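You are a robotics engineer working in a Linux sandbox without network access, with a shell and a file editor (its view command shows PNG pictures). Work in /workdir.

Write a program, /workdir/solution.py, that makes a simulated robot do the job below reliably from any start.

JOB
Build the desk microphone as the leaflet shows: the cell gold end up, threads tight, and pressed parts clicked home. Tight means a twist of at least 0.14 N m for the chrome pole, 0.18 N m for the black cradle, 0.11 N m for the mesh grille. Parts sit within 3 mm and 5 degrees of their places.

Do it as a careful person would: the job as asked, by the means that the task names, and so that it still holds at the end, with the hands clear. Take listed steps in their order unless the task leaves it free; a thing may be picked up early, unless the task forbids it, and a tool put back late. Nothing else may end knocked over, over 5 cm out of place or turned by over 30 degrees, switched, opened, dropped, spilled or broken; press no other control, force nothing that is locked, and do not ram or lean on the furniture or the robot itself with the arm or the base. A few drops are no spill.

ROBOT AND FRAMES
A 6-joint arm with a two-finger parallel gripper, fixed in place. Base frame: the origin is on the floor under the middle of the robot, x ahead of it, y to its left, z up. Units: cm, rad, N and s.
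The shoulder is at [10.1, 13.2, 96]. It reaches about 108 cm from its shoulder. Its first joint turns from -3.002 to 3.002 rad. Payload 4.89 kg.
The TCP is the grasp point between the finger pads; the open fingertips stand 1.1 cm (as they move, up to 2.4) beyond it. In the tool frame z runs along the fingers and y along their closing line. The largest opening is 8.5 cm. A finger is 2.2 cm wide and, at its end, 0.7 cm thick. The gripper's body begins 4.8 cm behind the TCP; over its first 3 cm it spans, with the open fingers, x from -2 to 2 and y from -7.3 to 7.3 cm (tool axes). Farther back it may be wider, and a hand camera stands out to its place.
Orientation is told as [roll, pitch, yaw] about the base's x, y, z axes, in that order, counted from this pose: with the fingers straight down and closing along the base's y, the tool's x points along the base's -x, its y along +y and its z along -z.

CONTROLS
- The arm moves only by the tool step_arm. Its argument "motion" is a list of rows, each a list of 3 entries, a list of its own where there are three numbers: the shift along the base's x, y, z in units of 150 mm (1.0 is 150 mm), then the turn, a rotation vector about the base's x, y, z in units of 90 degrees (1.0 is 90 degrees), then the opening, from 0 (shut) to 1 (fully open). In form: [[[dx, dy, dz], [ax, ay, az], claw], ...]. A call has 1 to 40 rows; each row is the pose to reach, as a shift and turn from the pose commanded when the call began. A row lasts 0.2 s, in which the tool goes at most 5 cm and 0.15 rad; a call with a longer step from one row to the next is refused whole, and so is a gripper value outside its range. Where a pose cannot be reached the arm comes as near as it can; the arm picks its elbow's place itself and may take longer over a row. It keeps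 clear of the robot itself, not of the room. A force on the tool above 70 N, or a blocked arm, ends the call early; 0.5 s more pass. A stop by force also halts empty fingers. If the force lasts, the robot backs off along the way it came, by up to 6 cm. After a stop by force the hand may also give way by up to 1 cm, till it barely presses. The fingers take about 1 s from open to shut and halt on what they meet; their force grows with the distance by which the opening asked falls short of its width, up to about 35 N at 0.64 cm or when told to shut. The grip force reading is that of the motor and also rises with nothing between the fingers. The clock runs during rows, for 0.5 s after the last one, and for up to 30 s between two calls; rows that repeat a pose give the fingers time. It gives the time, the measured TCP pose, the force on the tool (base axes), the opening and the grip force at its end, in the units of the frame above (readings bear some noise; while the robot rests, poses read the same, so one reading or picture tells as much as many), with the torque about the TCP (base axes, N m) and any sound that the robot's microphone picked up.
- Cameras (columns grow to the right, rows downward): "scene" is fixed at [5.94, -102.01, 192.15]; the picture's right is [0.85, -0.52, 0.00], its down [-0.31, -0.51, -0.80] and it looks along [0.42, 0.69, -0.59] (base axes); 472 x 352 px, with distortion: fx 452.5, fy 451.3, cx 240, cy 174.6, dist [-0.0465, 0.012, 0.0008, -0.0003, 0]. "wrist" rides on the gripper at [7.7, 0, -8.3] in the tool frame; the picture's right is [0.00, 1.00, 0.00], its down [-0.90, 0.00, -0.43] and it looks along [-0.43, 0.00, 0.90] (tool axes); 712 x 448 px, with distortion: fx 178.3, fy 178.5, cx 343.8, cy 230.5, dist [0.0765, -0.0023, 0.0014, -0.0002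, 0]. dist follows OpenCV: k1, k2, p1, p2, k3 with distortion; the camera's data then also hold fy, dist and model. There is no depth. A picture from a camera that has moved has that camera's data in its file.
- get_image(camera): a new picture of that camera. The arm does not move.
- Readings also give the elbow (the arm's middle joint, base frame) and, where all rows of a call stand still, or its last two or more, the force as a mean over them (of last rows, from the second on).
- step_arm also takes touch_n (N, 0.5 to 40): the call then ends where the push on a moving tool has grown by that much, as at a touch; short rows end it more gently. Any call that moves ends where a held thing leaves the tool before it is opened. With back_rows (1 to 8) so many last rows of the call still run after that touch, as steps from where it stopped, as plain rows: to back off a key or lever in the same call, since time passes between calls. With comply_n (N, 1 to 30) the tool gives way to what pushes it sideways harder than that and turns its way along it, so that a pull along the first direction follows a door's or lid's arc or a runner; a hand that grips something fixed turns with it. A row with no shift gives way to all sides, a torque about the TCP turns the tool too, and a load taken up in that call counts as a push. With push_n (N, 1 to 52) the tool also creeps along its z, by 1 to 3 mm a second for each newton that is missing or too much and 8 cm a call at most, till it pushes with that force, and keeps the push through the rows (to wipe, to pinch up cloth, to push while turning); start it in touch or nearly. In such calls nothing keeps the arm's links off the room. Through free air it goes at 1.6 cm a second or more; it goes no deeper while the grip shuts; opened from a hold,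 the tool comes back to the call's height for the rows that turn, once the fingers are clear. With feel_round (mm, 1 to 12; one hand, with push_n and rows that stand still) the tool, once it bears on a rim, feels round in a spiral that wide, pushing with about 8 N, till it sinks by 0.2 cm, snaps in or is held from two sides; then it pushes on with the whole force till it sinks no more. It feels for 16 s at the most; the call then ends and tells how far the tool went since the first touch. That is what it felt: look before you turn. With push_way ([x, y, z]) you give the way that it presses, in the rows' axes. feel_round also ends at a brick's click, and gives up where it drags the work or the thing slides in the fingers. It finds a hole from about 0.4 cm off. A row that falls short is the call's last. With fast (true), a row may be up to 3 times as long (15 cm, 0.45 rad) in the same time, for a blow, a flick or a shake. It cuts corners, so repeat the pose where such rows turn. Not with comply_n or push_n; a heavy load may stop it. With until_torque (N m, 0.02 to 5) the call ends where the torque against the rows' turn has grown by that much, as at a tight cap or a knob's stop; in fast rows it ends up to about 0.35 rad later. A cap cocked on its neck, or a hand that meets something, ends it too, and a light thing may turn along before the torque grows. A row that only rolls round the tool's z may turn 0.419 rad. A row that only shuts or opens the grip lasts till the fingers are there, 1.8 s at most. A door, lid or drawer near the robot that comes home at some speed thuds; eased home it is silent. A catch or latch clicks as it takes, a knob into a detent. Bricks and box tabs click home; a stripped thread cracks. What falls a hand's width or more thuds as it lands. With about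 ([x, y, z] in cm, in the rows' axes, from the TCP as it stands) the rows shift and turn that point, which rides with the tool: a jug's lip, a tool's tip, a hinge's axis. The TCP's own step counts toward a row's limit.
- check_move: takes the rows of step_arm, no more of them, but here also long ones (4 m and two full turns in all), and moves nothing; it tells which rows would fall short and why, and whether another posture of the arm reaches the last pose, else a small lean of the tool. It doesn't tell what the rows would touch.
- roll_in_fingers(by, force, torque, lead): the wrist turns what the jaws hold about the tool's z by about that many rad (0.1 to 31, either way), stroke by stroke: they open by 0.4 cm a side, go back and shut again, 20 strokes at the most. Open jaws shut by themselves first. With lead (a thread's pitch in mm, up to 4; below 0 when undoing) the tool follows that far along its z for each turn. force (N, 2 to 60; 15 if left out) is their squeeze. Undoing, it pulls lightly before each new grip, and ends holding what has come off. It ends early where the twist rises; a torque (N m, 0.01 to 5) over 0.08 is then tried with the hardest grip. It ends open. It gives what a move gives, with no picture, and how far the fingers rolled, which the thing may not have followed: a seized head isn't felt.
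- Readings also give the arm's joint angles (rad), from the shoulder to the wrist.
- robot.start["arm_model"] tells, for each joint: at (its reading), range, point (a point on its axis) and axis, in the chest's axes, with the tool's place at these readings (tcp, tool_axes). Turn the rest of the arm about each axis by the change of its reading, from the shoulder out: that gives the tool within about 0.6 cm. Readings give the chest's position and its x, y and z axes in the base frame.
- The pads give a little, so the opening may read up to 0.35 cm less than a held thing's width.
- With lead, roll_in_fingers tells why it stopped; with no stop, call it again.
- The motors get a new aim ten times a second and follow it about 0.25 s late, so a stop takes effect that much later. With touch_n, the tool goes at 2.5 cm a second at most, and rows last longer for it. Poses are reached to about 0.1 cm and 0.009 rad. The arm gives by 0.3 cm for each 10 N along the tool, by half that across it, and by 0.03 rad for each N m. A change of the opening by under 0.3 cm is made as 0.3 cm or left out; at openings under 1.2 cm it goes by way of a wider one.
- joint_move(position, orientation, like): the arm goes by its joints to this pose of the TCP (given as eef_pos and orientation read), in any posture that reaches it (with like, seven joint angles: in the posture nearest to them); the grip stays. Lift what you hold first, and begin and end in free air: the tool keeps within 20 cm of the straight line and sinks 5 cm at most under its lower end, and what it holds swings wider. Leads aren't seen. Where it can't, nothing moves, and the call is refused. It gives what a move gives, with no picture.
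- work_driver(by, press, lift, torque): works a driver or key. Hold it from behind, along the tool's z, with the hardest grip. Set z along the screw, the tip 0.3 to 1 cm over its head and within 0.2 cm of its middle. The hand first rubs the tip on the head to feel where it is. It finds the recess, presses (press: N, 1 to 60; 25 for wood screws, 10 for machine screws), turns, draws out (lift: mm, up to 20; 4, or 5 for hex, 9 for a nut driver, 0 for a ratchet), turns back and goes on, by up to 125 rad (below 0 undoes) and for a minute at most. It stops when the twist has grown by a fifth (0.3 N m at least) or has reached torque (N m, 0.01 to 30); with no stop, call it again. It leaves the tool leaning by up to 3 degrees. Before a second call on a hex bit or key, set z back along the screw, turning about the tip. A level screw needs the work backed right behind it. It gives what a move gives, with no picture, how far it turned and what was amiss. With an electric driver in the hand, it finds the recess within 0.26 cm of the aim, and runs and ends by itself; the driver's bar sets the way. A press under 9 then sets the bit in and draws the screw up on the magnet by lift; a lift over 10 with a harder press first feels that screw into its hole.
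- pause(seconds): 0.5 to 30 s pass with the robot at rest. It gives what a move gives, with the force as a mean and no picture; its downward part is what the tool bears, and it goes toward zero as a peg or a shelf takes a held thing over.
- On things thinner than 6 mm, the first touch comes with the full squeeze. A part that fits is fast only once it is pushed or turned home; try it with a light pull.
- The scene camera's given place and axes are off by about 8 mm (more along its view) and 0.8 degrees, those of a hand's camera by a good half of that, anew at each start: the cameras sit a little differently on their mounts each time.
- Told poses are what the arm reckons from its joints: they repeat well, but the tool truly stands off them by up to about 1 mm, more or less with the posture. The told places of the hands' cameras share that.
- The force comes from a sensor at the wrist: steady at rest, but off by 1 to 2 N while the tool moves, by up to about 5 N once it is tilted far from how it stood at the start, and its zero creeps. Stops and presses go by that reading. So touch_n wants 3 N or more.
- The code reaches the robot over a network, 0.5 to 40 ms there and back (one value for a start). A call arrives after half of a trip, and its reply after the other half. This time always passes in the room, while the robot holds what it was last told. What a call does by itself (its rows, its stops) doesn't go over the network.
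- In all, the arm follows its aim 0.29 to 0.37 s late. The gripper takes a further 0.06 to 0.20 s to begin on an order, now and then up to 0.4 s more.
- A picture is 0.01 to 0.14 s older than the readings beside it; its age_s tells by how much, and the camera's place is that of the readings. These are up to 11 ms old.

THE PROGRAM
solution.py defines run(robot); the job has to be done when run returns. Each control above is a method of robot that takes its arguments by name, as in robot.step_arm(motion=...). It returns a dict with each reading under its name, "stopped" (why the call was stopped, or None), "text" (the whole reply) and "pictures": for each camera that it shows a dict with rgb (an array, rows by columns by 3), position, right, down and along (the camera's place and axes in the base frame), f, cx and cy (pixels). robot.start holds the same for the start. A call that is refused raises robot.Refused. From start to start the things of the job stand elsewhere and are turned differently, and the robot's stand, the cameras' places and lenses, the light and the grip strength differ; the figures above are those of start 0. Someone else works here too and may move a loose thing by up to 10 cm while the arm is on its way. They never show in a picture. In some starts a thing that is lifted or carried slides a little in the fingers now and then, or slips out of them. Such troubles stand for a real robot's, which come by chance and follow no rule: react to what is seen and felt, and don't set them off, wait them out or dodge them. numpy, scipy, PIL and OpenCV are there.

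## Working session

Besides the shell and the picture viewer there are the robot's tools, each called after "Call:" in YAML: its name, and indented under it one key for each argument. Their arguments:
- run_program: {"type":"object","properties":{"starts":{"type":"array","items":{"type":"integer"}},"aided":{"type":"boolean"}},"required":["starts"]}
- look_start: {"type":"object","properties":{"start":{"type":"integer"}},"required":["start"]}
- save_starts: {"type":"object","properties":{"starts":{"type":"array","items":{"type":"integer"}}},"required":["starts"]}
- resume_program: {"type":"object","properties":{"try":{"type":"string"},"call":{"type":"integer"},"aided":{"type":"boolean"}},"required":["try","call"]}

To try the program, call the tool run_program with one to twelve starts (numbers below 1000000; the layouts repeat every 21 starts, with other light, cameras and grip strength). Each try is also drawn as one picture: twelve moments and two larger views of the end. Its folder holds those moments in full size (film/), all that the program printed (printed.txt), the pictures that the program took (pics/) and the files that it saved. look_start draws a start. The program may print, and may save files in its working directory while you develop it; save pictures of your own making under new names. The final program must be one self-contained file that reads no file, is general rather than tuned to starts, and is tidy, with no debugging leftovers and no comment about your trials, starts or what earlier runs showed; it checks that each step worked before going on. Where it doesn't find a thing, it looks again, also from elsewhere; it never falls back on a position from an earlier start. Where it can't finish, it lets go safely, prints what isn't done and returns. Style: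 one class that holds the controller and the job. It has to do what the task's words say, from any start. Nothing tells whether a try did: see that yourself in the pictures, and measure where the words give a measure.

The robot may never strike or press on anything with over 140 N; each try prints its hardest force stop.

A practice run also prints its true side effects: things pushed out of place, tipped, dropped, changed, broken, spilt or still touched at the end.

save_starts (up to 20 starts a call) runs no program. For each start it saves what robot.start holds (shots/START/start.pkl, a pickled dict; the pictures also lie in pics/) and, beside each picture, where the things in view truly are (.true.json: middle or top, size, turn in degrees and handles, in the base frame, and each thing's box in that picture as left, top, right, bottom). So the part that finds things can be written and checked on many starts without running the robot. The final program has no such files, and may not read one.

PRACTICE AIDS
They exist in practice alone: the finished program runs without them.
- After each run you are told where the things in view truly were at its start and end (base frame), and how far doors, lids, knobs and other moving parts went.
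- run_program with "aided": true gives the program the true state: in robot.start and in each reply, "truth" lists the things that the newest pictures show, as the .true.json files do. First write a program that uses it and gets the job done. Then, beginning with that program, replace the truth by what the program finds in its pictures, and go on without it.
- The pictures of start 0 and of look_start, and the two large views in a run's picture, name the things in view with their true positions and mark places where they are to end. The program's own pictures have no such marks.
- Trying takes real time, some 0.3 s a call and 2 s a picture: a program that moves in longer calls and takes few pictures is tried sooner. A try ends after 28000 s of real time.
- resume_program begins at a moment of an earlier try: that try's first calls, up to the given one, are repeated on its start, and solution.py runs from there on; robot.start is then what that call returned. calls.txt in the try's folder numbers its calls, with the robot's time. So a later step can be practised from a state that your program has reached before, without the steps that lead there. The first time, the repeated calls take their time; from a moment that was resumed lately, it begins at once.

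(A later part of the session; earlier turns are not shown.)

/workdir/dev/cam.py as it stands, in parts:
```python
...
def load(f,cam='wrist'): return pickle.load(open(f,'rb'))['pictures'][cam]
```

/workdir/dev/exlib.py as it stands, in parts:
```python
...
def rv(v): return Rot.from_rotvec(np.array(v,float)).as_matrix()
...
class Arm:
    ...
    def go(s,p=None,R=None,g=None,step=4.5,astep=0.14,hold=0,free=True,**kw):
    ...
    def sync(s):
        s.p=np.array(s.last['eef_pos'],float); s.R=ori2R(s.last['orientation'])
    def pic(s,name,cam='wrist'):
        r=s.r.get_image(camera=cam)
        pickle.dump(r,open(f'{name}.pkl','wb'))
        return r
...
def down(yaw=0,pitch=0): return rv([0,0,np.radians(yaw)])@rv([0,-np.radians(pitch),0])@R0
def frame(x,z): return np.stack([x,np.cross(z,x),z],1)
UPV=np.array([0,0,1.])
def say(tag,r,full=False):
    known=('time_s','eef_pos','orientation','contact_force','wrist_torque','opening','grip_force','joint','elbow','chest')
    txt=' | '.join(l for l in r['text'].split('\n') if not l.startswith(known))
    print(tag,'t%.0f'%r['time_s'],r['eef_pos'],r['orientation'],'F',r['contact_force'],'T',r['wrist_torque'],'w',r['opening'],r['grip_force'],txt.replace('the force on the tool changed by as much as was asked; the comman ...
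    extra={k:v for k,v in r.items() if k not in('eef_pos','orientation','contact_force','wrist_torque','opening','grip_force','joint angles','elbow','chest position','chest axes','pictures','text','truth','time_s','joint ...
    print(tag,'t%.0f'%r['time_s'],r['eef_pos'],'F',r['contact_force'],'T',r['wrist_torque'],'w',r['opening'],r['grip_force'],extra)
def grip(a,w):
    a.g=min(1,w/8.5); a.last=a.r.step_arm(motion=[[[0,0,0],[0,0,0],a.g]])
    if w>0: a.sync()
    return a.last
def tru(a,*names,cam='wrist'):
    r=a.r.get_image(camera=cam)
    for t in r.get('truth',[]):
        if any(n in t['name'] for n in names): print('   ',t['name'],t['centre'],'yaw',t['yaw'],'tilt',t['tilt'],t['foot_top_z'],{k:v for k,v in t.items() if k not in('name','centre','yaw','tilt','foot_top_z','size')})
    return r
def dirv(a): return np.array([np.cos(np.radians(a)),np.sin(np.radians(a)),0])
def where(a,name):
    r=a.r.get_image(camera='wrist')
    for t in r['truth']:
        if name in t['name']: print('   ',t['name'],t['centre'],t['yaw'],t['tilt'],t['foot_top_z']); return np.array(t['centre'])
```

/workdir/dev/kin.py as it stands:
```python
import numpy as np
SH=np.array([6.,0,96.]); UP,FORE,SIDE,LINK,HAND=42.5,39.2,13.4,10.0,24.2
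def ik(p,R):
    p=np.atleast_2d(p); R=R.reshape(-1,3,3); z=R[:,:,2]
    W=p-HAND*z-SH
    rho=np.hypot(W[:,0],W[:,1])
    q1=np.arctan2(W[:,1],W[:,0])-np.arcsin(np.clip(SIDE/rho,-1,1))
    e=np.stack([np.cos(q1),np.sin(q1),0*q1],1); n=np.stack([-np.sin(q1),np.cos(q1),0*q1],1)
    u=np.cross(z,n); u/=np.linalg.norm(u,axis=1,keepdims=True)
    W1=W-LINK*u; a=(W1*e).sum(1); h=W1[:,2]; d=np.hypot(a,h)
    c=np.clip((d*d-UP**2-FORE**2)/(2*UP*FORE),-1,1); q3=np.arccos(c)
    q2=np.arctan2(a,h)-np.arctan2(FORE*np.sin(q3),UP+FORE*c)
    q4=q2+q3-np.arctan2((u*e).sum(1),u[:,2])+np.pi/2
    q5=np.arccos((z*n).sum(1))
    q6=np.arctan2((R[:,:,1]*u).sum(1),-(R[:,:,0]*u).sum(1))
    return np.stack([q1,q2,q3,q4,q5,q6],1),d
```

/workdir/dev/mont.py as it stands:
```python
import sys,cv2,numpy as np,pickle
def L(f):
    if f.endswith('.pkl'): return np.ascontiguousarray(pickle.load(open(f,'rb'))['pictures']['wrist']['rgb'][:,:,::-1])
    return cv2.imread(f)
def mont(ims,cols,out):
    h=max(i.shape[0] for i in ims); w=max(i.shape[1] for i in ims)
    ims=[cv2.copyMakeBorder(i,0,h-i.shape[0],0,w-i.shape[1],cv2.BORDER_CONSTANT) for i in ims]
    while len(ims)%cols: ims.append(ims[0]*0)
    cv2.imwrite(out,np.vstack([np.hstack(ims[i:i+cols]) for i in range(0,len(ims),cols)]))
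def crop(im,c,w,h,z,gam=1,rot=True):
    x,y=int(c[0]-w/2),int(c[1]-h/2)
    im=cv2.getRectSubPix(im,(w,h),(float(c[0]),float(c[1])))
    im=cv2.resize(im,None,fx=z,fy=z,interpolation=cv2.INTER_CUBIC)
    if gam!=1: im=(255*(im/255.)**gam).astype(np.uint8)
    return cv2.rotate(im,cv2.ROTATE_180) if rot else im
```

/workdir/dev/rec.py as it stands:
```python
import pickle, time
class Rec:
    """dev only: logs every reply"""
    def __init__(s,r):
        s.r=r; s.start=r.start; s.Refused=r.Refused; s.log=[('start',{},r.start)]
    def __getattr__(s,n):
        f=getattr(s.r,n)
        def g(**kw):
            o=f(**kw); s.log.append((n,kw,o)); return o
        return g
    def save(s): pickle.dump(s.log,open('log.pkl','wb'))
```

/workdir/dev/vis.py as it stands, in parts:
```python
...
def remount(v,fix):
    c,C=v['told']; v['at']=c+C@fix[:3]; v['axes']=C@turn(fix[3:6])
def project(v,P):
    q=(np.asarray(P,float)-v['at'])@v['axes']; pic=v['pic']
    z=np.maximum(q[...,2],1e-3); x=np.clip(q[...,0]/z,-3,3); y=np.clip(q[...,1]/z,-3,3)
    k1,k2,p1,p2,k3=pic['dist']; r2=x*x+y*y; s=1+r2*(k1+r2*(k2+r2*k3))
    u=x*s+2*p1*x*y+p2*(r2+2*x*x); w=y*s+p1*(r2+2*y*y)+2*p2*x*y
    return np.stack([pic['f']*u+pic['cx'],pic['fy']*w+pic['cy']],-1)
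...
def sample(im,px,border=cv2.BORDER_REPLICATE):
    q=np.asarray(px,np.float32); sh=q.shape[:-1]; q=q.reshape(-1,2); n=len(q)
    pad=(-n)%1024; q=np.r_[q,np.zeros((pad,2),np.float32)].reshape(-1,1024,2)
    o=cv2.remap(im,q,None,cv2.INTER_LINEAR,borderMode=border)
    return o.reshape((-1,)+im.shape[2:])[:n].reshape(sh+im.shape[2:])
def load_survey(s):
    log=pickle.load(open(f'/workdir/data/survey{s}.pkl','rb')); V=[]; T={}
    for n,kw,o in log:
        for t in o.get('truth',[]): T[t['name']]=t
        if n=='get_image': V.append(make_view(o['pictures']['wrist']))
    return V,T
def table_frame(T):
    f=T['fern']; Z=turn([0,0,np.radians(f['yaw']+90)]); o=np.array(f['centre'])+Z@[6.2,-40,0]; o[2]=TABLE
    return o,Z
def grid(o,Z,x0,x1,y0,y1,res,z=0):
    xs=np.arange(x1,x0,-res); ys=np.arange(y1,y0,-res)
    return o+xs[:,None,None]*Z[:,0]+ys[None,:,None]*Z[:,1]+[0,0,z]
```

```bash
cd /workdir; cat >> dev/kin.py <<'E'
def fk(q):
    q=np.atleast_2d(q); q1,q2,q3,q4,q5,q6=[q[:,i,None] for i in range(6)]; up=np.array([0,0,1.])
    e=np.concatenate([np.cos(q1),np.sin(q1),0*q1],1); n=np.cross(up,e)
    d=lambda a: np.sin(a)*e+np.cos(a)*up
    u=d(q2+q3-q4+np.pi/2); z=np.cos(q5)*n+np.sin(q5)*np.cross(n,u); w=np.cross(z,u)
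    p=SH+UP*d(q2)+FORE*d(q2+q3)+SIDE*n+LINK*u+HAND*z
    return p,np.stack([-np.sin(q6)*w-np.cos(q6)*u,np.sin(q6)*u-np.cos(q6)*w,z],2)
def goj(a,p,R):
    a.sync(); qa=ik(a.p,a.R)[0][0]; qb=ik(np.array(p,float),R)[0][0]; n=int(max(np.abs(qb-qa).sum()/0.12,np.linalg.norm(a.p-p)/3))+1
    P,Rs=fk(qa+np.linspace(0,1,n+1)[1:,None]*(qb-qa))
    for i in range(0,n,18):
        rows=[[list((x-a.p)/15),list(Rot.from_matrix(M@a.R.T).as_rotvec()/(np.pi/2)),a.g] for x,M in zip(P[i:i+18],Rs[i:i+18])]
        a.last=a.r.step_arm(motion=rows+rows[-1:]*3); a.p=P[i:i+18][-1]; a.R=Rs[i:i+18][-1]
        if a.last['stopped']: print('goj',a.last['stopped'])
E
cat > dev/p2.py <<'E'
def run(robot):
    robot=Rec(robot); a=Arm(robot); s=np.sqrt(.5)
    try:
        B=where(a,'base'); B[2]=0; where(a,'barrel'); where(a,'cell')
        a.go([71.5,37,106],down(90),4.2/8.5); a.go([71.5,37,84],touch_n=5); grip(a,0); grip(a,4.2); a.go(a.p+[0,0,3]); a.go(R=down(0),astep=.3); a.go([71.5,37,84]); say('g',grip(a,0))
        a.go(a.p+[0,0,23]); a.go(B+[0,0,107]); tru(a,'caps')
        say('touch',a.go(B+[0,0,101.5],step=.15,touch_n=4)); tru(a,'caps')
        for f in (6,10,14,18,22):
            r=a.go(hold=6,push_n=f); say('p%d'%f,r); tru(a,'caps','cell')
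            if 'heard' in r['text']: print(r.get('heard')); break
        say('unload',a.go(hold=6,push_n=1))
        say('o',grip(a,4.2)); a.go(a.p+[0,0,5]); tru(a,'caps','cell')
        d=dirv(80); t=np.radians(25); c=np.array([82,29.1,82.75])+0.2*d
        R=frame(np.cos(t)*d-np.sin(t)*UPV,-np.sin(t)*d-np.cos(t)*UPV)
        a.go([80,30,108],down(-100),6/8.5); a.go(c+[0,0,10],R); a.go(c,touch_n=5); say('g',grip(a,0))
        a.go(a.p+[0,0,14]); goj(a,[77,44,94],down(62,65)@rv([0,0,np.pi])); a.go([77,44,84.5]); where(a,'grille')
        say('set',a.go([77,44,82.3],step=.15,touch_n=4)); where(a,'grille'); grip(a,6); a.go(a.p+[0,0,9]); goj(a,[77,44,95],down(90)); c=where(a,'grille')
        a.go([c[0],c[1],90]); a.go([c[0],c[1],83.2],touch_n=5); say('g',grip(a,0)); grip(a,6); a.go(R=down(0),astep=0.3); say('g',grip(a,0))
        a.go(a.p+[0,0,23]); a.go(B+[0,0,106.2]); tru(a,'grille')
        say('touch',a.go(B+[0,0,101],step=.15,touch_n=4)); tru(a,'grille')
        for k in range(3):
            r=a.last=robot.roll_in_fingers(by=31,force=20,torque=0.07,lead=1.5); say('roll',r); tru(a,'grille','barrel')
            if r['stopped']: break
    finally: robot.save()
E
cat dev/exlib.py dev/kin.py dev/rec.py dev/p2.py > solution.py
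```

```text
(no output)
```

Call:
resume_program:
  try: "018_start3"
  call: 126
  aided: true

```text
start 3: the program ran to its end; ended at 621 s after 64 calls; force stops 0; side effects: none; picture: runs/019_start3/film.png
truly, at the start (base frame, cm): round stand base middle [78.6, 15.8, 81.7], turned -97.0 degrees; red damping ring middle [88.4, -8.4, 80.4], turned 175.0 degrees; green cell middle [71.6, 2.9, 82.5], turned -18.0 degrees; chrome pole middle [82.6, 2.0, 81.1], turned 119.0 degrees; black cradle middle [74.5, 29.2, 82.1], turned 121.0 degrees; microphone barrel middle [79.4, 39.2, 81.9], turned 174.0 degrees; gold topped capsule middle [71.5, 37.0, 81.5], turned -89.0 degrees; mesh grille middle [82.0, 29.1, 82.1], turned 114.0 degrees; pop shield middle [78.5, -17.4, 92.1], turned 1.0 degrees
truly, at the end (base frame, cm): round stand base middle [78.6, 15.8, 81.7], turned -96.0 degrees; red damping ring middle [78.6, 15.8, 88.7], turned 174.0 degrees; chrome pole middle [78.6, 15.8, 86.2], turned -161.0 degrees; black cradle middle [78.6, 15.8, 91.2], turned 121.0 degrees; microphone barrel middle [78.6, 15.8, 95.2], turned 162.0 degrees; mesh grille middle [78.6, 15.8, 100.6], turned -130.0 degrees; pop shield middle [78.5, -17.4, 92.1], turned 1.0 degrees; leaflet middle [99.2, 18.0, 93.3], turned -90.0 degrees; pencil middle [97.3, -8.4, 88.9], turned -29.0 degrees; oak parts block middle [78.4, -12.2, 81.1], turned -89.0 degrees; marker pen middle [100.3, -8.3, 87.1], turned 17.0 degrees; pen middle [97.6, -11.5, 87.5], turned 29.0 degrees; pen middle [102.5, -8.6, 87.5], turned -152.0 degrees; pen pot middle [100.1, -10.0, 84.9], turned -90.0 degrees; pen middle [99.9, -12.8, 87.5], turned 91.0 degrees; pencil middle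 [102.8, -11.5, 88.9], turned 150.0 degrees
truly, parts that move: top sideboard drawer slides from 0 (shut) to 308 (open) mm: 0 at the start, 0 to 0 on the way, 0 at the end; left sideboard door turns from 0 (shut) to 108 (open) degrees: 0 at the start, 0 to 0 on the way, 0 at the end
 [78.57, 15.8, 102.83] [-0.002, -0.002, 0.0] F [-0.7, 0.6, -0.3] T [-0.06, -0.11, 0.01] w 4.25 0.1 mean force: [-0.75, 0.18, 0.62]
    green cell [78.6, 15.9, 98.0] yaw -14.0 tilt 0 [95.5, 100.6] {}
    gold topped capsule [78.6, 15.8, 100.2] yaw -88.0 tilt 0 [98.7, 101.7] {}
g t467 [82.0, 29.26, 82.79] [0.0, -0.442, -1.745] F [0.5, 1.0, 2.2] T [-0.23, 0.09, -0.01] w 4.28 34.3 mean force: [0.51, 1.25, 1.1]
goj stopped in row 9: the arm was blocked (forearm on something outside); the commanded pose is now the measured one
    mesh grille [77.2, 44.5, 84.2] -123.0 1 [81.5, 86.9]
set t485 [77.04, 44.01, 82.99] [0.004, 1.135, -2.056] F [-1.9, -3.4, -0.6] T [0.41, -0.11, 0.03] w 4.25 33.6 hardest press of base, trunk or arm so far: 80 N | stops so far: 1 | stopped in row 13: touch
    mesh grille [77.2, 44.5, 82.7] -123.0 0 [80.0, 85.3]
    mesh grille [77.2, 44.5, 82.6] -123.0 0 [80.0, 85.3]
g t512 [77.16, 44.44, 83.16] [0.0, 0.0, 1.571] F [-0.9, 0.1, -0.5] T [-0.01, -0.12, 0.02] w 4.28 34.4 mean force: [-0.86, 0.16, -0.17] | hardest press of base, trunk or arm so far: 80 N | stops so far: 1
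g t518 [77.19, 44.46, 83.15] [-0.002, 0.0, 0.0] F [-0.7, 0.0, -0.5] T [0.01, -0.08, -0.01] w 4.28 34.0 mean force: [-0.57, 0.17, -0.45] | hardest press of base, trunk or arm so far: 80 N | stops so far: 1
    mesh grille [78.6, 15.9, 105.6] yaw -123.0 tilt 0 [103.0, 108.3] {}
touch t530 [78.65, 15.81, 101.4] [0.0, -0.002, 0.0] F [-0.6, -0.2, -0.5] T [0.0, -0.08, 0.02] w 4.28 33.8 hardest press of base, trunk or arm so far: 80 N | stops so far: 1 | stopped in row 34: touch
    mesh grille [78.6, 15.8, 100.9] yaw -123.0 tilt 0 [98.2, 103.5] {}
roll t598 [78.64, 15.8, 101.2] [-0.002, 0.0, -2.627] F [-1.0, -0.2, -0.5] T [0.03, -0.15, 0.02] w 6.36 0.1 mean force: [-1.03, -0.16, -0.53] | hardest press of base, trunk or arm so far: 80 N | stops so far: 1 | fingers rolled: 18.326 | strokes: 7
    microphone barrel [78.6, 15.8, 95.2] yaw 169.0 tilt 0 [90.9, 99.5] {}
    mesh grille [78.6, 15.8, 100.6] yaw -94.0 tilt 0 [97.9, 103.2] {}
roll t621 [78.61, 15.81, 101.29] [-0.007, 0.003, 0.934] F [-0.8, 0.1, -0.6] T [-0.03, -0.11, 0.01] w 6.36 0.0 mean force: [-0.81, 0.1, -0.7] | hardest press of base, trunk or arm so far: 80 N | stops so far: 1 | fingers rolled: 0.524 | strokes: 2 | stopped: the twist at the wrist rose to the torque asked for
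    microphone barrel [78.6, 15.8, 95.2] yaw 162.0 tilt 0 [90.9, 99.5] {}
    mesh grille [78.6, 15.8, 100.6] yaw -130.0 tilt 0 [97.9, 103.2] {}
```

```bash
cd /workdir; cat runs/019_start3/printed.txt | cut -c1-220 | head -24
```

```text
    round stand base [78.6, 15.8, 81.7] -96.0 0 [80.0, 83.4]
    microphone barrel [78.6, 15.8, 95.2] 155.0 0 [90.9, 99.5]
    green cell [78.6, 15.9, 98.0] -14.0 0 [95.5, 100.6]
g t429 [71.45, 37.06, 84.05] [-0.004, -0.002, 0.0] F [-0.5, 0.0, -0.3] T [-0.01, -0.08, 0.0] w 2.79 34.2 mean force: [-0.56, -0.06, -0.59]
    gold topped capsule [78.6, 15.9, 104.3] yaw -88.0 tilt 0 [102.8, 105.8] {}
touch t440 [78.6, 15.83, 103.07] [-0.002, 0.001, 0.0] F [-1.0, -0.1, 0.1] T [0.01, -0.12, 0.0] w 2.79 35.2 stopped in row 30: touch
    gold topped capsule [78.6, 15.9, 100.3] yaw -88.0 tilt 0 [98.8, 101.9] {}
p6 t442 [78.61, 15.83, 103.06] [-0.002, -0.002, 0.0] F [-1.6, 0.0, 5.6] T [0.01, -0.13, 0.0] w 2.79 34.8 mean force: [-1.47, -0.08, 5.19]
    green cell [78.6, 15.9, 98.0] yaw -14.0 tilt 0 [95.5, 100.6] {}
    gold topped capsule [78.7, 15.9, 100.3] yaw -88.0 tilt 0 [98.8, 101.8] {}
p10 t444 [78.62, 15.83, 103.05] [-0.002, -0.002, 0.0] F [-2.1, -0.3, 9.0] T [0.03, -0.1, 0.01] w 2.79 34.6 mean force: [-1.96, -0.05, 9.05]
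    green cell [78.6, 15.9, 98.0] yaw -14.0 tilt 0 [95.5, 100.6] {}
    gold topped capsule [78.7, 15.9, 100.3] yaw -88.0 tilt 0 [98.8, 101.8] {}
p14 t446 [78.63, 15.82, 103.04] [-0.002, -0.004, 0.0] F [-2.7, 0.0, 14.7] T [0.01, -0.04, 0.0] w 2.79 34.6 mean force: [-2.57, -0.05, 13.41]
    green cell [78.7, 15.9, 98.0] yaw -14.0 tilt 0 [95.5, 100.6] {}
    gold topped capsule [78.7, 15.9, 100.3] yaw -88.0 tilt 0 [98.8, 101.8] {}
p18 t448 [78.63, 15.81, 103.04] [-0.002, -0.005, 0.0] F [-3.2, 0.0, 18.2] T [-0.01, -0.02, 0.0] w 2.79 34.3 mean force: [-3.19, -0.09, 17.4]
    green cell [78.7, 15.9, 98.0] yaw -14.0 tilt 0 [95.5, 100.6] {}
    gold topped capsule [78.7, 15.9, 100.3] yaw -88.0 tilt 0 [98.8, 101.8] {}
p22 t450 [78.56, 15.82, 102.93] [-0.002, -0.007, 0.0] F [-3.9, -0.1, 21.9] T [0.02, 0.03, 0.01] w 2.79 35.1 mean force: [-3.93, -0.19, 20.83] | heard: snap
    green cell [78.7, 15.9, 98.0] yaw -14.0 tilt 0 [95.5, 100.6] {}
    gold topped capsule [78.6, 15.9, 100.2] yaw -88.0 tilt 0 [98.7, 101.7] {}
snap
unload t452 [78.56, 15.82, 102.94] [-0.002, -0.002, 0.0] F [-1.0, 0.0, 2.2] T [0.03, -0.14, 0.0] w 2.79 34.7 mean force: [-1.75, -0.13, 3.89]
```

```bash
cd /workdir; tail -2 runs/019_start3/calls.txt; cat > dev/p2.py <<'E'
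def run(robot):
    robot=Rec(robot); a=Arm(robot); s=np.sqrt(.5)
    try:
        tru(a,'grille','barrel','pole','base','cradle')
        a.go([78.6,15.8,101.0],down(0),astep=0.3); say('g',grip(a,0))
        for k in range(7):
            say('t',a.go(R=rv([0,0,-0.1])@a.R,hold=2))
        tru(a,'grille','barrel','pole','base','cradle'); grip(a,6.5); a.go(a.p+[0,0,8])
        S=where(a,'shield'); a.go([S[0],S[1],109],down(91),3/8.5); a.pic('over'); a.go([S[0],S[1],103.2],touch_n=4); say('g',grip(a,0)); tru(a,'shield','block'); a.pic('held')
        say('lift',a.go(a.p+[0,0,4],step=1)); tru(a,'shield','block'); a.pic('lifted')
        a.go([78.03,8,107.2],down(-6),step=2); a.go([78.03,10.38,106.2],step=1); tru(a,'shield','base'); a.pic('hover')
        say('touch',a.go([78.03,10.38,103],step=.15,touch_n=4)); tru(a,'shield'); a.pic('touch')
    finally: robot.save()
E
cat dev/exlib.py dev/kin.py dev/rec.py dev/p2.py > solution.py
```

```text
189 621.3 s roll_in_fingers
190 621.3 s get_image
```

Call:
resume_program:
  try: "019_start3"
  call: 189
  aided: true

```text
start 3: the program crashed; ended at 553 s after 2 calls; force stops 0; side effects: mk grille is still touched; picture: runs/020_start3/film.png
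truly, at the start (base frame, cm): round stand base middle [78.6, 15.8, 81.7], turned -97.0 degrees; red damping ring middle [88.4, -8.4, 80.4], turned 175.0 degrees; green cell middle [71.6, 2.9, 82.5], turned -18.0 degrees; chrome pole middle [82.6, 2.0, 81.1], turned 119.0 degrees; black cradle middle [74.5, 29.2, 82.1], turned 121.0 degrees; microphone barrel middle [79.4, 39.2, 81.9], turned 174.0 degrees; gold topped capsule middle [71.5, 37.0, 81.5], turned -89.0 degrees; mesh grille middle [82.0, 29.1, 82.1], turned 114.0 degrees; pop shield middle [78.5, -17.4, 92.1], turned 1.0 degrees
truly, at the end (base frame, cm): round stand base middle [78.6, 15.8, 81.7], turned -96.0 degrees; red damping ring middle [78.6, 15.8, 88.7], turned -139.0 degrees; chrome pole middle [78.6, 15.8, 86.2], turned -114.0 degrees; black cradle middle [78.6, 15.9, 91.2], turned 169.0 degrees; microphone barrel middle [78.6, 15.9, 95.2], turned -151.0 degrees; mesh grille middle [78.6, 15.9, 100.9], turned 147.0 degrees; pop shield middle [78.5, -17.4, 92.1], turned 1.0 degrees; leaflet middle [99.2, 18.0, 93.3], turned -90.0 degrees; pencil middle [97.3, -8.4, 88.9], turned -29.0 degrees; marker pen middle [100.3, -8.3, 87.1], turned 17.0 degrees; pen middle [97.6, -11.5, 87.5], turned 29.0 degrees; oak parts block middle [78.4, -12.2, 81.1], turned -89.0 degrees; pen middle [102.5, -8.6, 87.5], turned -152.0 degrees; pen middle [99.9, -12.8, 87.5], turned 91.0 degrees; pen pot middle [100.1, -10.0, 84.9], turned -90.0 degrees; pencil middle [102.8, -11.5, 88.9], turned 150.0 degrees
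truly, parts that move: top sideboard drawer slides from 0 (shut) to 308 (open) mm: 0 at the start, 0 to 0 on the way, 0 at the end; left sideboard door turns from 0 (shut) to 108 (open) degrees: 0 at the start, 0 to 0 on the way, 0 at the end
    round stand base [78.6, 15.8, 81.7] yaw -96.0 tilt 0 [80.0, 83.4] {}
    chrome pole [78.6, 15.8, 86.2] yaw -114.0 tilt 0 [82.2, 90.1] {}
    black cradle [78.6, 15.9, 91.2] yaw 169.0 tilt 0 [89.1, 93.3] {}
    microphone barrel [78.6, 15.9, 95.2] yaw -151.0 tilt 0 [90.9, 99.5] {}
    mesh grille [78.6, 15.9, 100.9] yaw 147.0 tilt 0 [98.2, 103.6] {}
Traceback (most recent call last):
  File "solution.py", line 108, in run
    a.go([78.6,15.8,101.0],down(0),astep=0.3); say('g',grip(a,0))
    ~~~~^^^^^^^^^^^^^^^^^^^^^^^^^^^^^^^^^^^^^
  File "solution.py", line 26, in go
    s.last=s.r.step_arm(motion=rows,**kw); s.g=g
           ~~~~~~~~~~~~^^^^^^^^^^^^^^^^^^
  File "solution.py", line 101, in g
    o=f(**kw); s.log.append((n,kw,o)); return o
Refused: row 1 steps farther than a row can; nothing moved
```

```bash
cd /workdir; cat runs/020_start3/printed.txt | sed 's/hardest press.*far: 1//' | cut -c1-160 | head -20
```

```text
    round stand base [78.6, 15.8, 81.7] yaw -96.0 tilt 0 [80.0, 83.4] {}
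    chrome pole [78.6, 15.8, 86.2] yaw -114.0 tilt 0 [82.2, 90.1] {}
    black cradle [78.6, 15.9, 91.2] yaw 169.0 tilt 0 [89.1, 93.3] {}
    microphone barrel [78.6, 15.9, 95.2] yaw -151.0 tilt 0 [90.9, 99.5] {}
    mesh grille [78.6, 15.9, 100.9] yaw 147.0 tilt 0 [98.2, 103.6] {}
Traceback (most recent call last):
  File "solution.py", line 108, in run
    a.go([78.6,15.8,101.0],down(0),astep=0.3); say('g',grip(a,0))
    ~~~~^^^^^^^^^^^^^^^^^^^^^^^^^^^^^^^^^^^^^
  File "solution.py", line 26, in go
    s.last=s.r.step_arm(motion=rows,**kw); s.g=g
           ~~~~~~~~~~~~^^^^^^^^^^^^^^^^^^
  File "solution.py", line 101, in g
    o=f(**kw); s.log.append((n,kw,o)); return o
```

View /workdir/runs/020_start3/film.png

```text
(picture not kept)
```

```bash
cd /workdir; cat > dev/p2.py <<'E'
def run(robot):
    robot=Rec(robot); a=Arm(robot); s=np.sqrt(.5)
    try:
        S=np.array([78.45,-17.4]); a.go([S[0],S[1],112],down(1),3/8.5); a.go([S[0],S[1],109]); a.pic('over'); a.go([S[0],S[1],103.0],touch_n=4); say('g',grip(a,0)); tru(a,'shield','block'); a.pic('held')
    finally: robot.save()
E
python - <<'E'
import re
s=open('/workdir/dev/p2.py').read()
s=s.replace("down(1)","down(91)").replace("    finally","""        say('lift',a.go(a.p+[0,0,4],step=1)); tru(a,'shield','block'); a.pic('lifted')
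        a.go([78.0,8,107],down(-7),step=2); a.go([77.94,10.39,106.0],step=1); tru(a,'shield','base'); a.pic('hover')
        say('touch',a.go([77.94,10.39,103],step=.15,touch_n=4)); tru(a,'shield'); a.pic('touch')
        for f in (6,10,14,18,22):
            r=a.go(hold=6,push_n=f); say('p%d'%f,r); tru(a,'shield')
            if 'heard' in r['text']: break
        say('unload',a.go(hold=8,push_n=1)); grip(a,3); a.go(a.p+[0,0,5]); tru(a,'shield','base')
    finally""")
open('/workdir/dev/p2.py','w').write(s)
E
cat dev/exlib.py dev/kin.py dev/rec.py dev/p2.py > solution.py
```

```text
(no output)
```

Call:
run_program:
  starts: [3]
  aided: true

```text
start 3: the program ran to its end; ended at 34 s after 31 calls; force stops 0; side effects: none; picture: runs/021_start3/film.png
truly, at the start (base frame, cm): round stand base middle [78.6, 15.8, 81.7], turned -97.0 degrees; red damping ring middle [88.4, -8.4, 80.4], turned 175.0 degrees; green cell middle [71.6, 2.9, 82.5], turned -18.0 degrees; chrome pole middle [82.6, 2.0, 81.1], turned 119.0 degrees; black cradle middle [74.5, 29.2, 82.1], turned 121.0 degrees; microphone barrel middle [79.4, 39.2, 81.9], turned 174.0 degrees; gold topped capsule middle [71.5, 37.0, 81.5], turned -89.0 degrees; mesh grille middle [82.0, 29.1, 82.1], turned 114.0 degrees; pop shield middle [78.5, -17.4, 92.1], turned 1.0 degrees
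truly, at the end (base frame, cm): round stand base middle [78.6, 15.8, 81.7], turned -97.0 degrees; red damping ring middle [88.4, -8.4, 80.4], turned 175.0 degrees; green cell middle [71.6, 2.9, 82.5], turned -18.0 degrees; chrome pole middle [82.6, 2.0, 81.1], turned 119.0 degrees; black cradle middle [74.5, 29.2, 82.1], turned 121.0 degrees; microphone barrel middle [79.4, 39.2, 81.9], turned 174.0 degrees; gold topped capsule middle [71.5, 37.0, 81.5], turned -89.0 degrees; mesh grille middle [82.0, 29.1, 82.1], turned 114.0 degrees; pop shield middle [78.1, 10.5, 93.2], turned -95.0 degrees; leaflet middle [99.2, 18.0, 93.3], turned -90.0 degrees; pencil middle [97.3, -8.4, 88.9], turned -29.0 degrees; pen middle [97.6, -11.5, 87.5], turned 29.0 degrees; oak parts block middle [78.4, -12.2, 81.1], turned -89.0 degrees; marker pen middle [100.3, -8.3, 87.1], turned 17.0 degrees; pen middle [102.5, -8.6, 87.5], turned -152.0 degrees; pen middle [99.9, -12.8, 87.5], turned 91.0 degrees
g t10 [78.44, -17.4, 103.02] [0.005, 0.004, 1.588] F [0.0, -0.1, 0.1] T [0.02, 0.0, 0.01] w 0.75 34.9 mean force: [-0.04, -0.13, -0.23]
    pop shield [78.5, -17.4, 92.2] yaw 1.0 tilt 0 [80.8, 103.5] {}
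    oak parts block [78.4, -12.2, 81.1] yaw -89.0 tilt 0 [80.0, 82.2] {}
lift t12 [78.42, -17.4, 107.0] [-0.002, -0.002, 1.588] F [-0.2, -0.3, -1.0] T [0.06, -0.03, 0.0] w 0.75 34.5 mean force: [-0.14, -0.07, -0.7]
    pop shield [78.6, -17.3, 96.1] yaw 1.0 tilt 1 [84.8, 107.5] {}
    oak parts block [78.4, -12.2, 81.1] yaw -89.0 tilt 0 [80.0, 82.2] {}
    round stand base [78.6, 15.8, 81.7] yaw -97.0 tilt 0 [80.0, 83.4] {}
    pop shield [78.1, 10.2, 94.4] yaw -97.0 tilt 1 [83.0, 105.9] {}
touch t18 [77.98, 10.37, 106.22] [-0.003, -0.003, -0.122] F [0.3, -0.1, 0.1] T [0.02, 0.07, 0.0] w 0.75 34.4 stopped in row 3: touch
    pop shield [78.0, 10.2, 94.4] yaw -97.0 tilt 1 [83.0, 105.9] {}
p6 t20 [77.93, 10.36, 106.23] [-0.004, -0.005, -0.122] F [-0.1, 0.2, 5.4] T [0.0, 0.06, 0.0] w 0.75 35.4 mean force: [-0.07, 0.0, 5.02]
    pop shield [78.0, 10.2, 94.4] yaw -97.0 tilt 1 [83.0, 105.9] {}
p10 t23 [77.92, 10.36, 106.23] [-0.004, -0.005, -0.122] F [-0.3, 0.1, 9.0] T [0.0, 0.07, -0.01] w 0.75 35.2 mean force: [-0.28, 0.08, 8.99]
    pop shield [78.0, 10.2, 94.4] yaw -97.0 tilt 1 [83.0, 105.9] {}
p14 t25 [77.88, 10.35, 106.23] [-0.002, -0.007, -0.122] F [-0.4, 0.2, 14.7] T [0.02, 0.11, 0.0] w 0.75 34.4 mean force: [-0.48, 0.11, 13.4]
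    pop shield [78.0, 10.2, 94.4] yaw -97.0 tilt 1 [83.0, 105.9] {}
p18 t27 [77.95, 10.34, 106.23] [0.002, -0.005, -0.122] F [-0.9, -0.2, 18.3] T [-0.03, 0.11, -0.01] w 0.75 34.6 mean force: [-0.8, -0.14, 17.31]
    pop shield [78.1, 10.2, 94.4] yaw -97.0 tilt 1 [83.0, 105.9] {}
p22 t29 [77.94, 10.33, 106.23] [0.002, -0.007, -0.122] F [-0.9, -0.1, 20.3] T [0.02, 0.13, -0.01] w 0.75 34.9 mean force: [-1.09, -0.12, 20.87]
    pop shield [78.0, 10.2, 94.4] yaw -97.0 tilt 1 [83.0, 105.9] {}
unload t31 [77.94, 10.39, 106.23] [0.002, 0.0, -0.122] F [-0.2, -0.1, -0.1] T [0.01, -0.04, -0.01] w 0.75 34.3 mean force: [0.07, -0.3, 2.94]
    round stand base [78.6, 15.8, 81.7] yaw -97.0 tilt 0 [80.0, 83.4] {}
    pop shield [78.1, 10.5, 93.2] yaw -95.0 tilt 1 [81.8, 104.6] {}
```

```bash
cd /workdir; head -8 runs/021_start3/printed.txt | cut -c1-200; python - <<'E'
import sys; sys.path.insert(0,'/workdir/dev')
from mont import *
d='/workdir/runs/021_start3/'
mont([crop(L(d+n+'.pkl'),(344,170),300,260,2.3,0.7,False) for n in('over','held','hover','touch')],2,'/workdir/pics/a.png')
E
```

```text
g t10 [78.44, -17.4, 103.02] [0.005, 0.004, 1.588] F [0.0, -0.1, 0.1] T [0.02, 0.0, 0.01] w 0.75 34.9 mean force: [-0.04, -0.13, -0.23]
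    pop shield [78.5, -17.4, 92.2] yaw 1.0 tilt 0 [80.8, 103.5] {}
    oak parts block [78.4, -12.2, 81.1] yaw -89.0 tilt 0 [80.0, 82.2] {}
lift t12 [78.42, -17.4, 107.0] [-0.002, -0.002, 1.588] F [-0.2, -0.3, -1.0] T [0.06, -0.03, 0.0] w 0.75 34.5 mean force: [-0.14, -0.07, -0.7]
    pop shield [78.6, -17.3, 96.1] yaw 1.0 tilt 1 [84.8, 107.5] {}
    oak parts block [78.4, -12.2, 81.1] yaw -89.0 tilt 0 [80.0, 82.2] {}
    round stand base [78.6, 15.8, 81.7] yaw -97.0 tilt 0 [80.0, 83.4] {}
    pop shield [78.1, 10.2, 94.4] yaw -97.0 tilt 1 [83.0, 105.9] {}
```

View /workdir/pics/a.png

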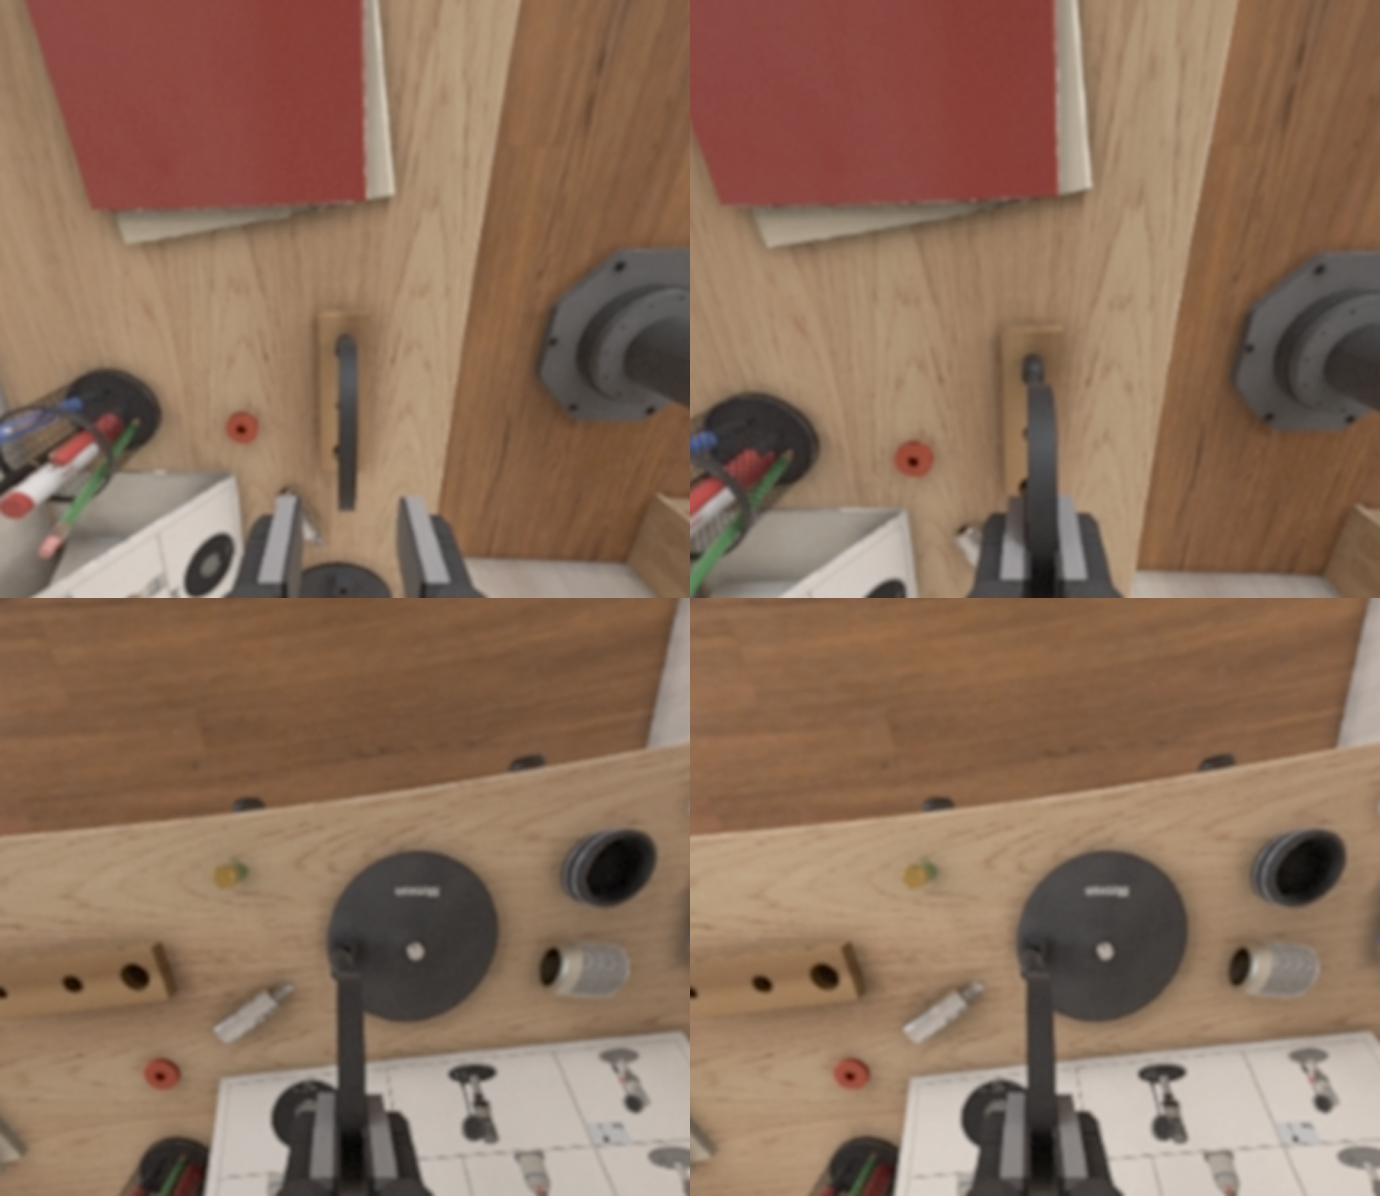

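```bash
cd /workdir; python - <<'E'
import sys; sys.path.insert(0,'/workdir/dev')
from vis import *; from side import F
np.set_printoptions(precision=2,suppress=True,linewidth=190)
for s in (0,1,7,12,16,19):
    V,T=load_survey(s); o,Z=table_frame(T); G=grid(o,Z,-28,-12,-35,35,0.5); out=[]
    for v in V:
        remount(v,F[s]); q=project(v,G); ok=(q[...,0]>0)&(q[...,0]<711)&(q[...,1]>0)&(q[...,1]<250)
        out.append(np.median(sample(v['pic']['rgb'],q)[ok],0).astype(int))
    print(s,' '.join(str(tuple(map(int,x))) for x in out))
C=[]
for s in range(40):
    d=pickle.load(open(f'shots/{s}/start.pkl','rb')); m=d['arm_model']; C.append(np.r_[d['chest position'],d['eef_pos'],d['opening']])
print(np.min(C,0),np.max(C,0)); print(m); print(d.keys())
E
ls runs/005_start2/*.pkl | xargs -n1 basename | tr '\n' ' '
```

```text
0 (120, 94, 68) (118, 93, 67) (107, 83, 60) (132, 104, 75) (108, 85, 61) (110, 86, 62) (122, 95, 67) (110, 86, 62) (106, 83, 60)
1 (93, 72, 55) (98, 78, 59) (95, 74, 56) (105, 82, 62) (92, 71, 54) (98, 77, 59) (94, 69, 50) (97, 76, 58) (92, 71, 54)
7 (83, 68, 53) (89, 72, 56) (81, 66, 50) (92, 75, 58) (100, 81, 63) (86, 70, 55) (92, 74, 56) (91, 74, 58) (77, 61, 46)
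12 (97, 92, 78) (96, 91, 78) (97, 92, 79) (93, 88, 75) (93, 89, 76) (95, 91, 78) (97, 91, 76) (91, 86, 75) (104, 99, 85)
16 (109, 90, 66) (106, 87, 64) (108, 88, 65) (114, 93, 67) (120, 99, 73) (109, 92, 69) (113, 91, 67) (119, 99, 74) (118, 96, 70)
19 (102, 80, 61) (96, 75, 57) (87, 67, 51) (103, 80, 60) (107, 83, 63) (87, 68, 52) (87, 63, 52) (100, 78, 60) (98, 76, 57)
[ -0.02  -0.01  95.98  10.39 -44.07 109.88   8.5 ] [  0.02   0.02  96.03  63.66  46.27 120.45   8.53]
{'at': [0.19722, -0.27437, 0.0, 1.73643, 1.46346, 1.57132, 0.19862], 'range': [[-2.96706, 2.96706], [-1.65806, 1.95477], [0.0, 0.0], [0.03491, 2.86234], [-1.15192, 4.76475], [-2.96706, 2.96706], [-3.05433, 3.05433]], 'point': [[6.0, 0.0, 0.0], [3.3, 13.53, 0.0], [3.3, 13.53, 0.0], [-5.43, -1.57, 40.91], [32.79, 6.07, 45.16], [30.3, 18.52, 45.16], [40.12, 20.48, 35.17]], 'axis': [[0.0, 0.0, 1.0], [-0.1959, 0.9806, 0.0], [0.0, 0.0, 0.0], [-0.1959, 0.9806, 0.0], [0.1959, -0.9806, 0.0], [-0.9806, -0.1959, -0.0013], [0.0014, -0.0003, -1.0]], 'slides': [False, False, False, False, False, False, False], 'tcp': [40.14, 20.47, 20.97], 'tool_axes': [[-1.0, 0.0014, -0.0014], [0.0014, 1.0, -0.0003], [0.0014, -0.0003, -1.0]]}
dict_keys(['stopped', 'text', 'time_s', 'eef_pos', 'orientation', 'contact_force', 'wrist_torque', 'opening', 'grip_force', 'joint angles', 'elbow', 'chest position', 'chest axes', 'pictures', 'arm_model'])
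barrel_obl.pkl barrel_obl2.pkl barrel_obl3.pkl barrel_top.pkl barrel_top2.pkl base_-60.pkl base_0.pkl base_60.pkl base_side.pkl base_side2.pkl block.pkl capsule_obl.pkl capsule_obl2.pkl capsule_obl3.pkl capsule_top.pkl capsule_top2.pkl cell_obl.pkl cradle_obl.pkl cradle_obl2.pkl cradle_obl3.pkl cradle_top.pkl cradle_top2.pkl grille_obl.pkl grille_obl2.pkl grille_obl3.pkl grille_top.pkl grille_top2.pkl over.pkl pole.pkl ring.pkl shield.pkl shield2.pkl shield3.pkl shield4.pkl 
```

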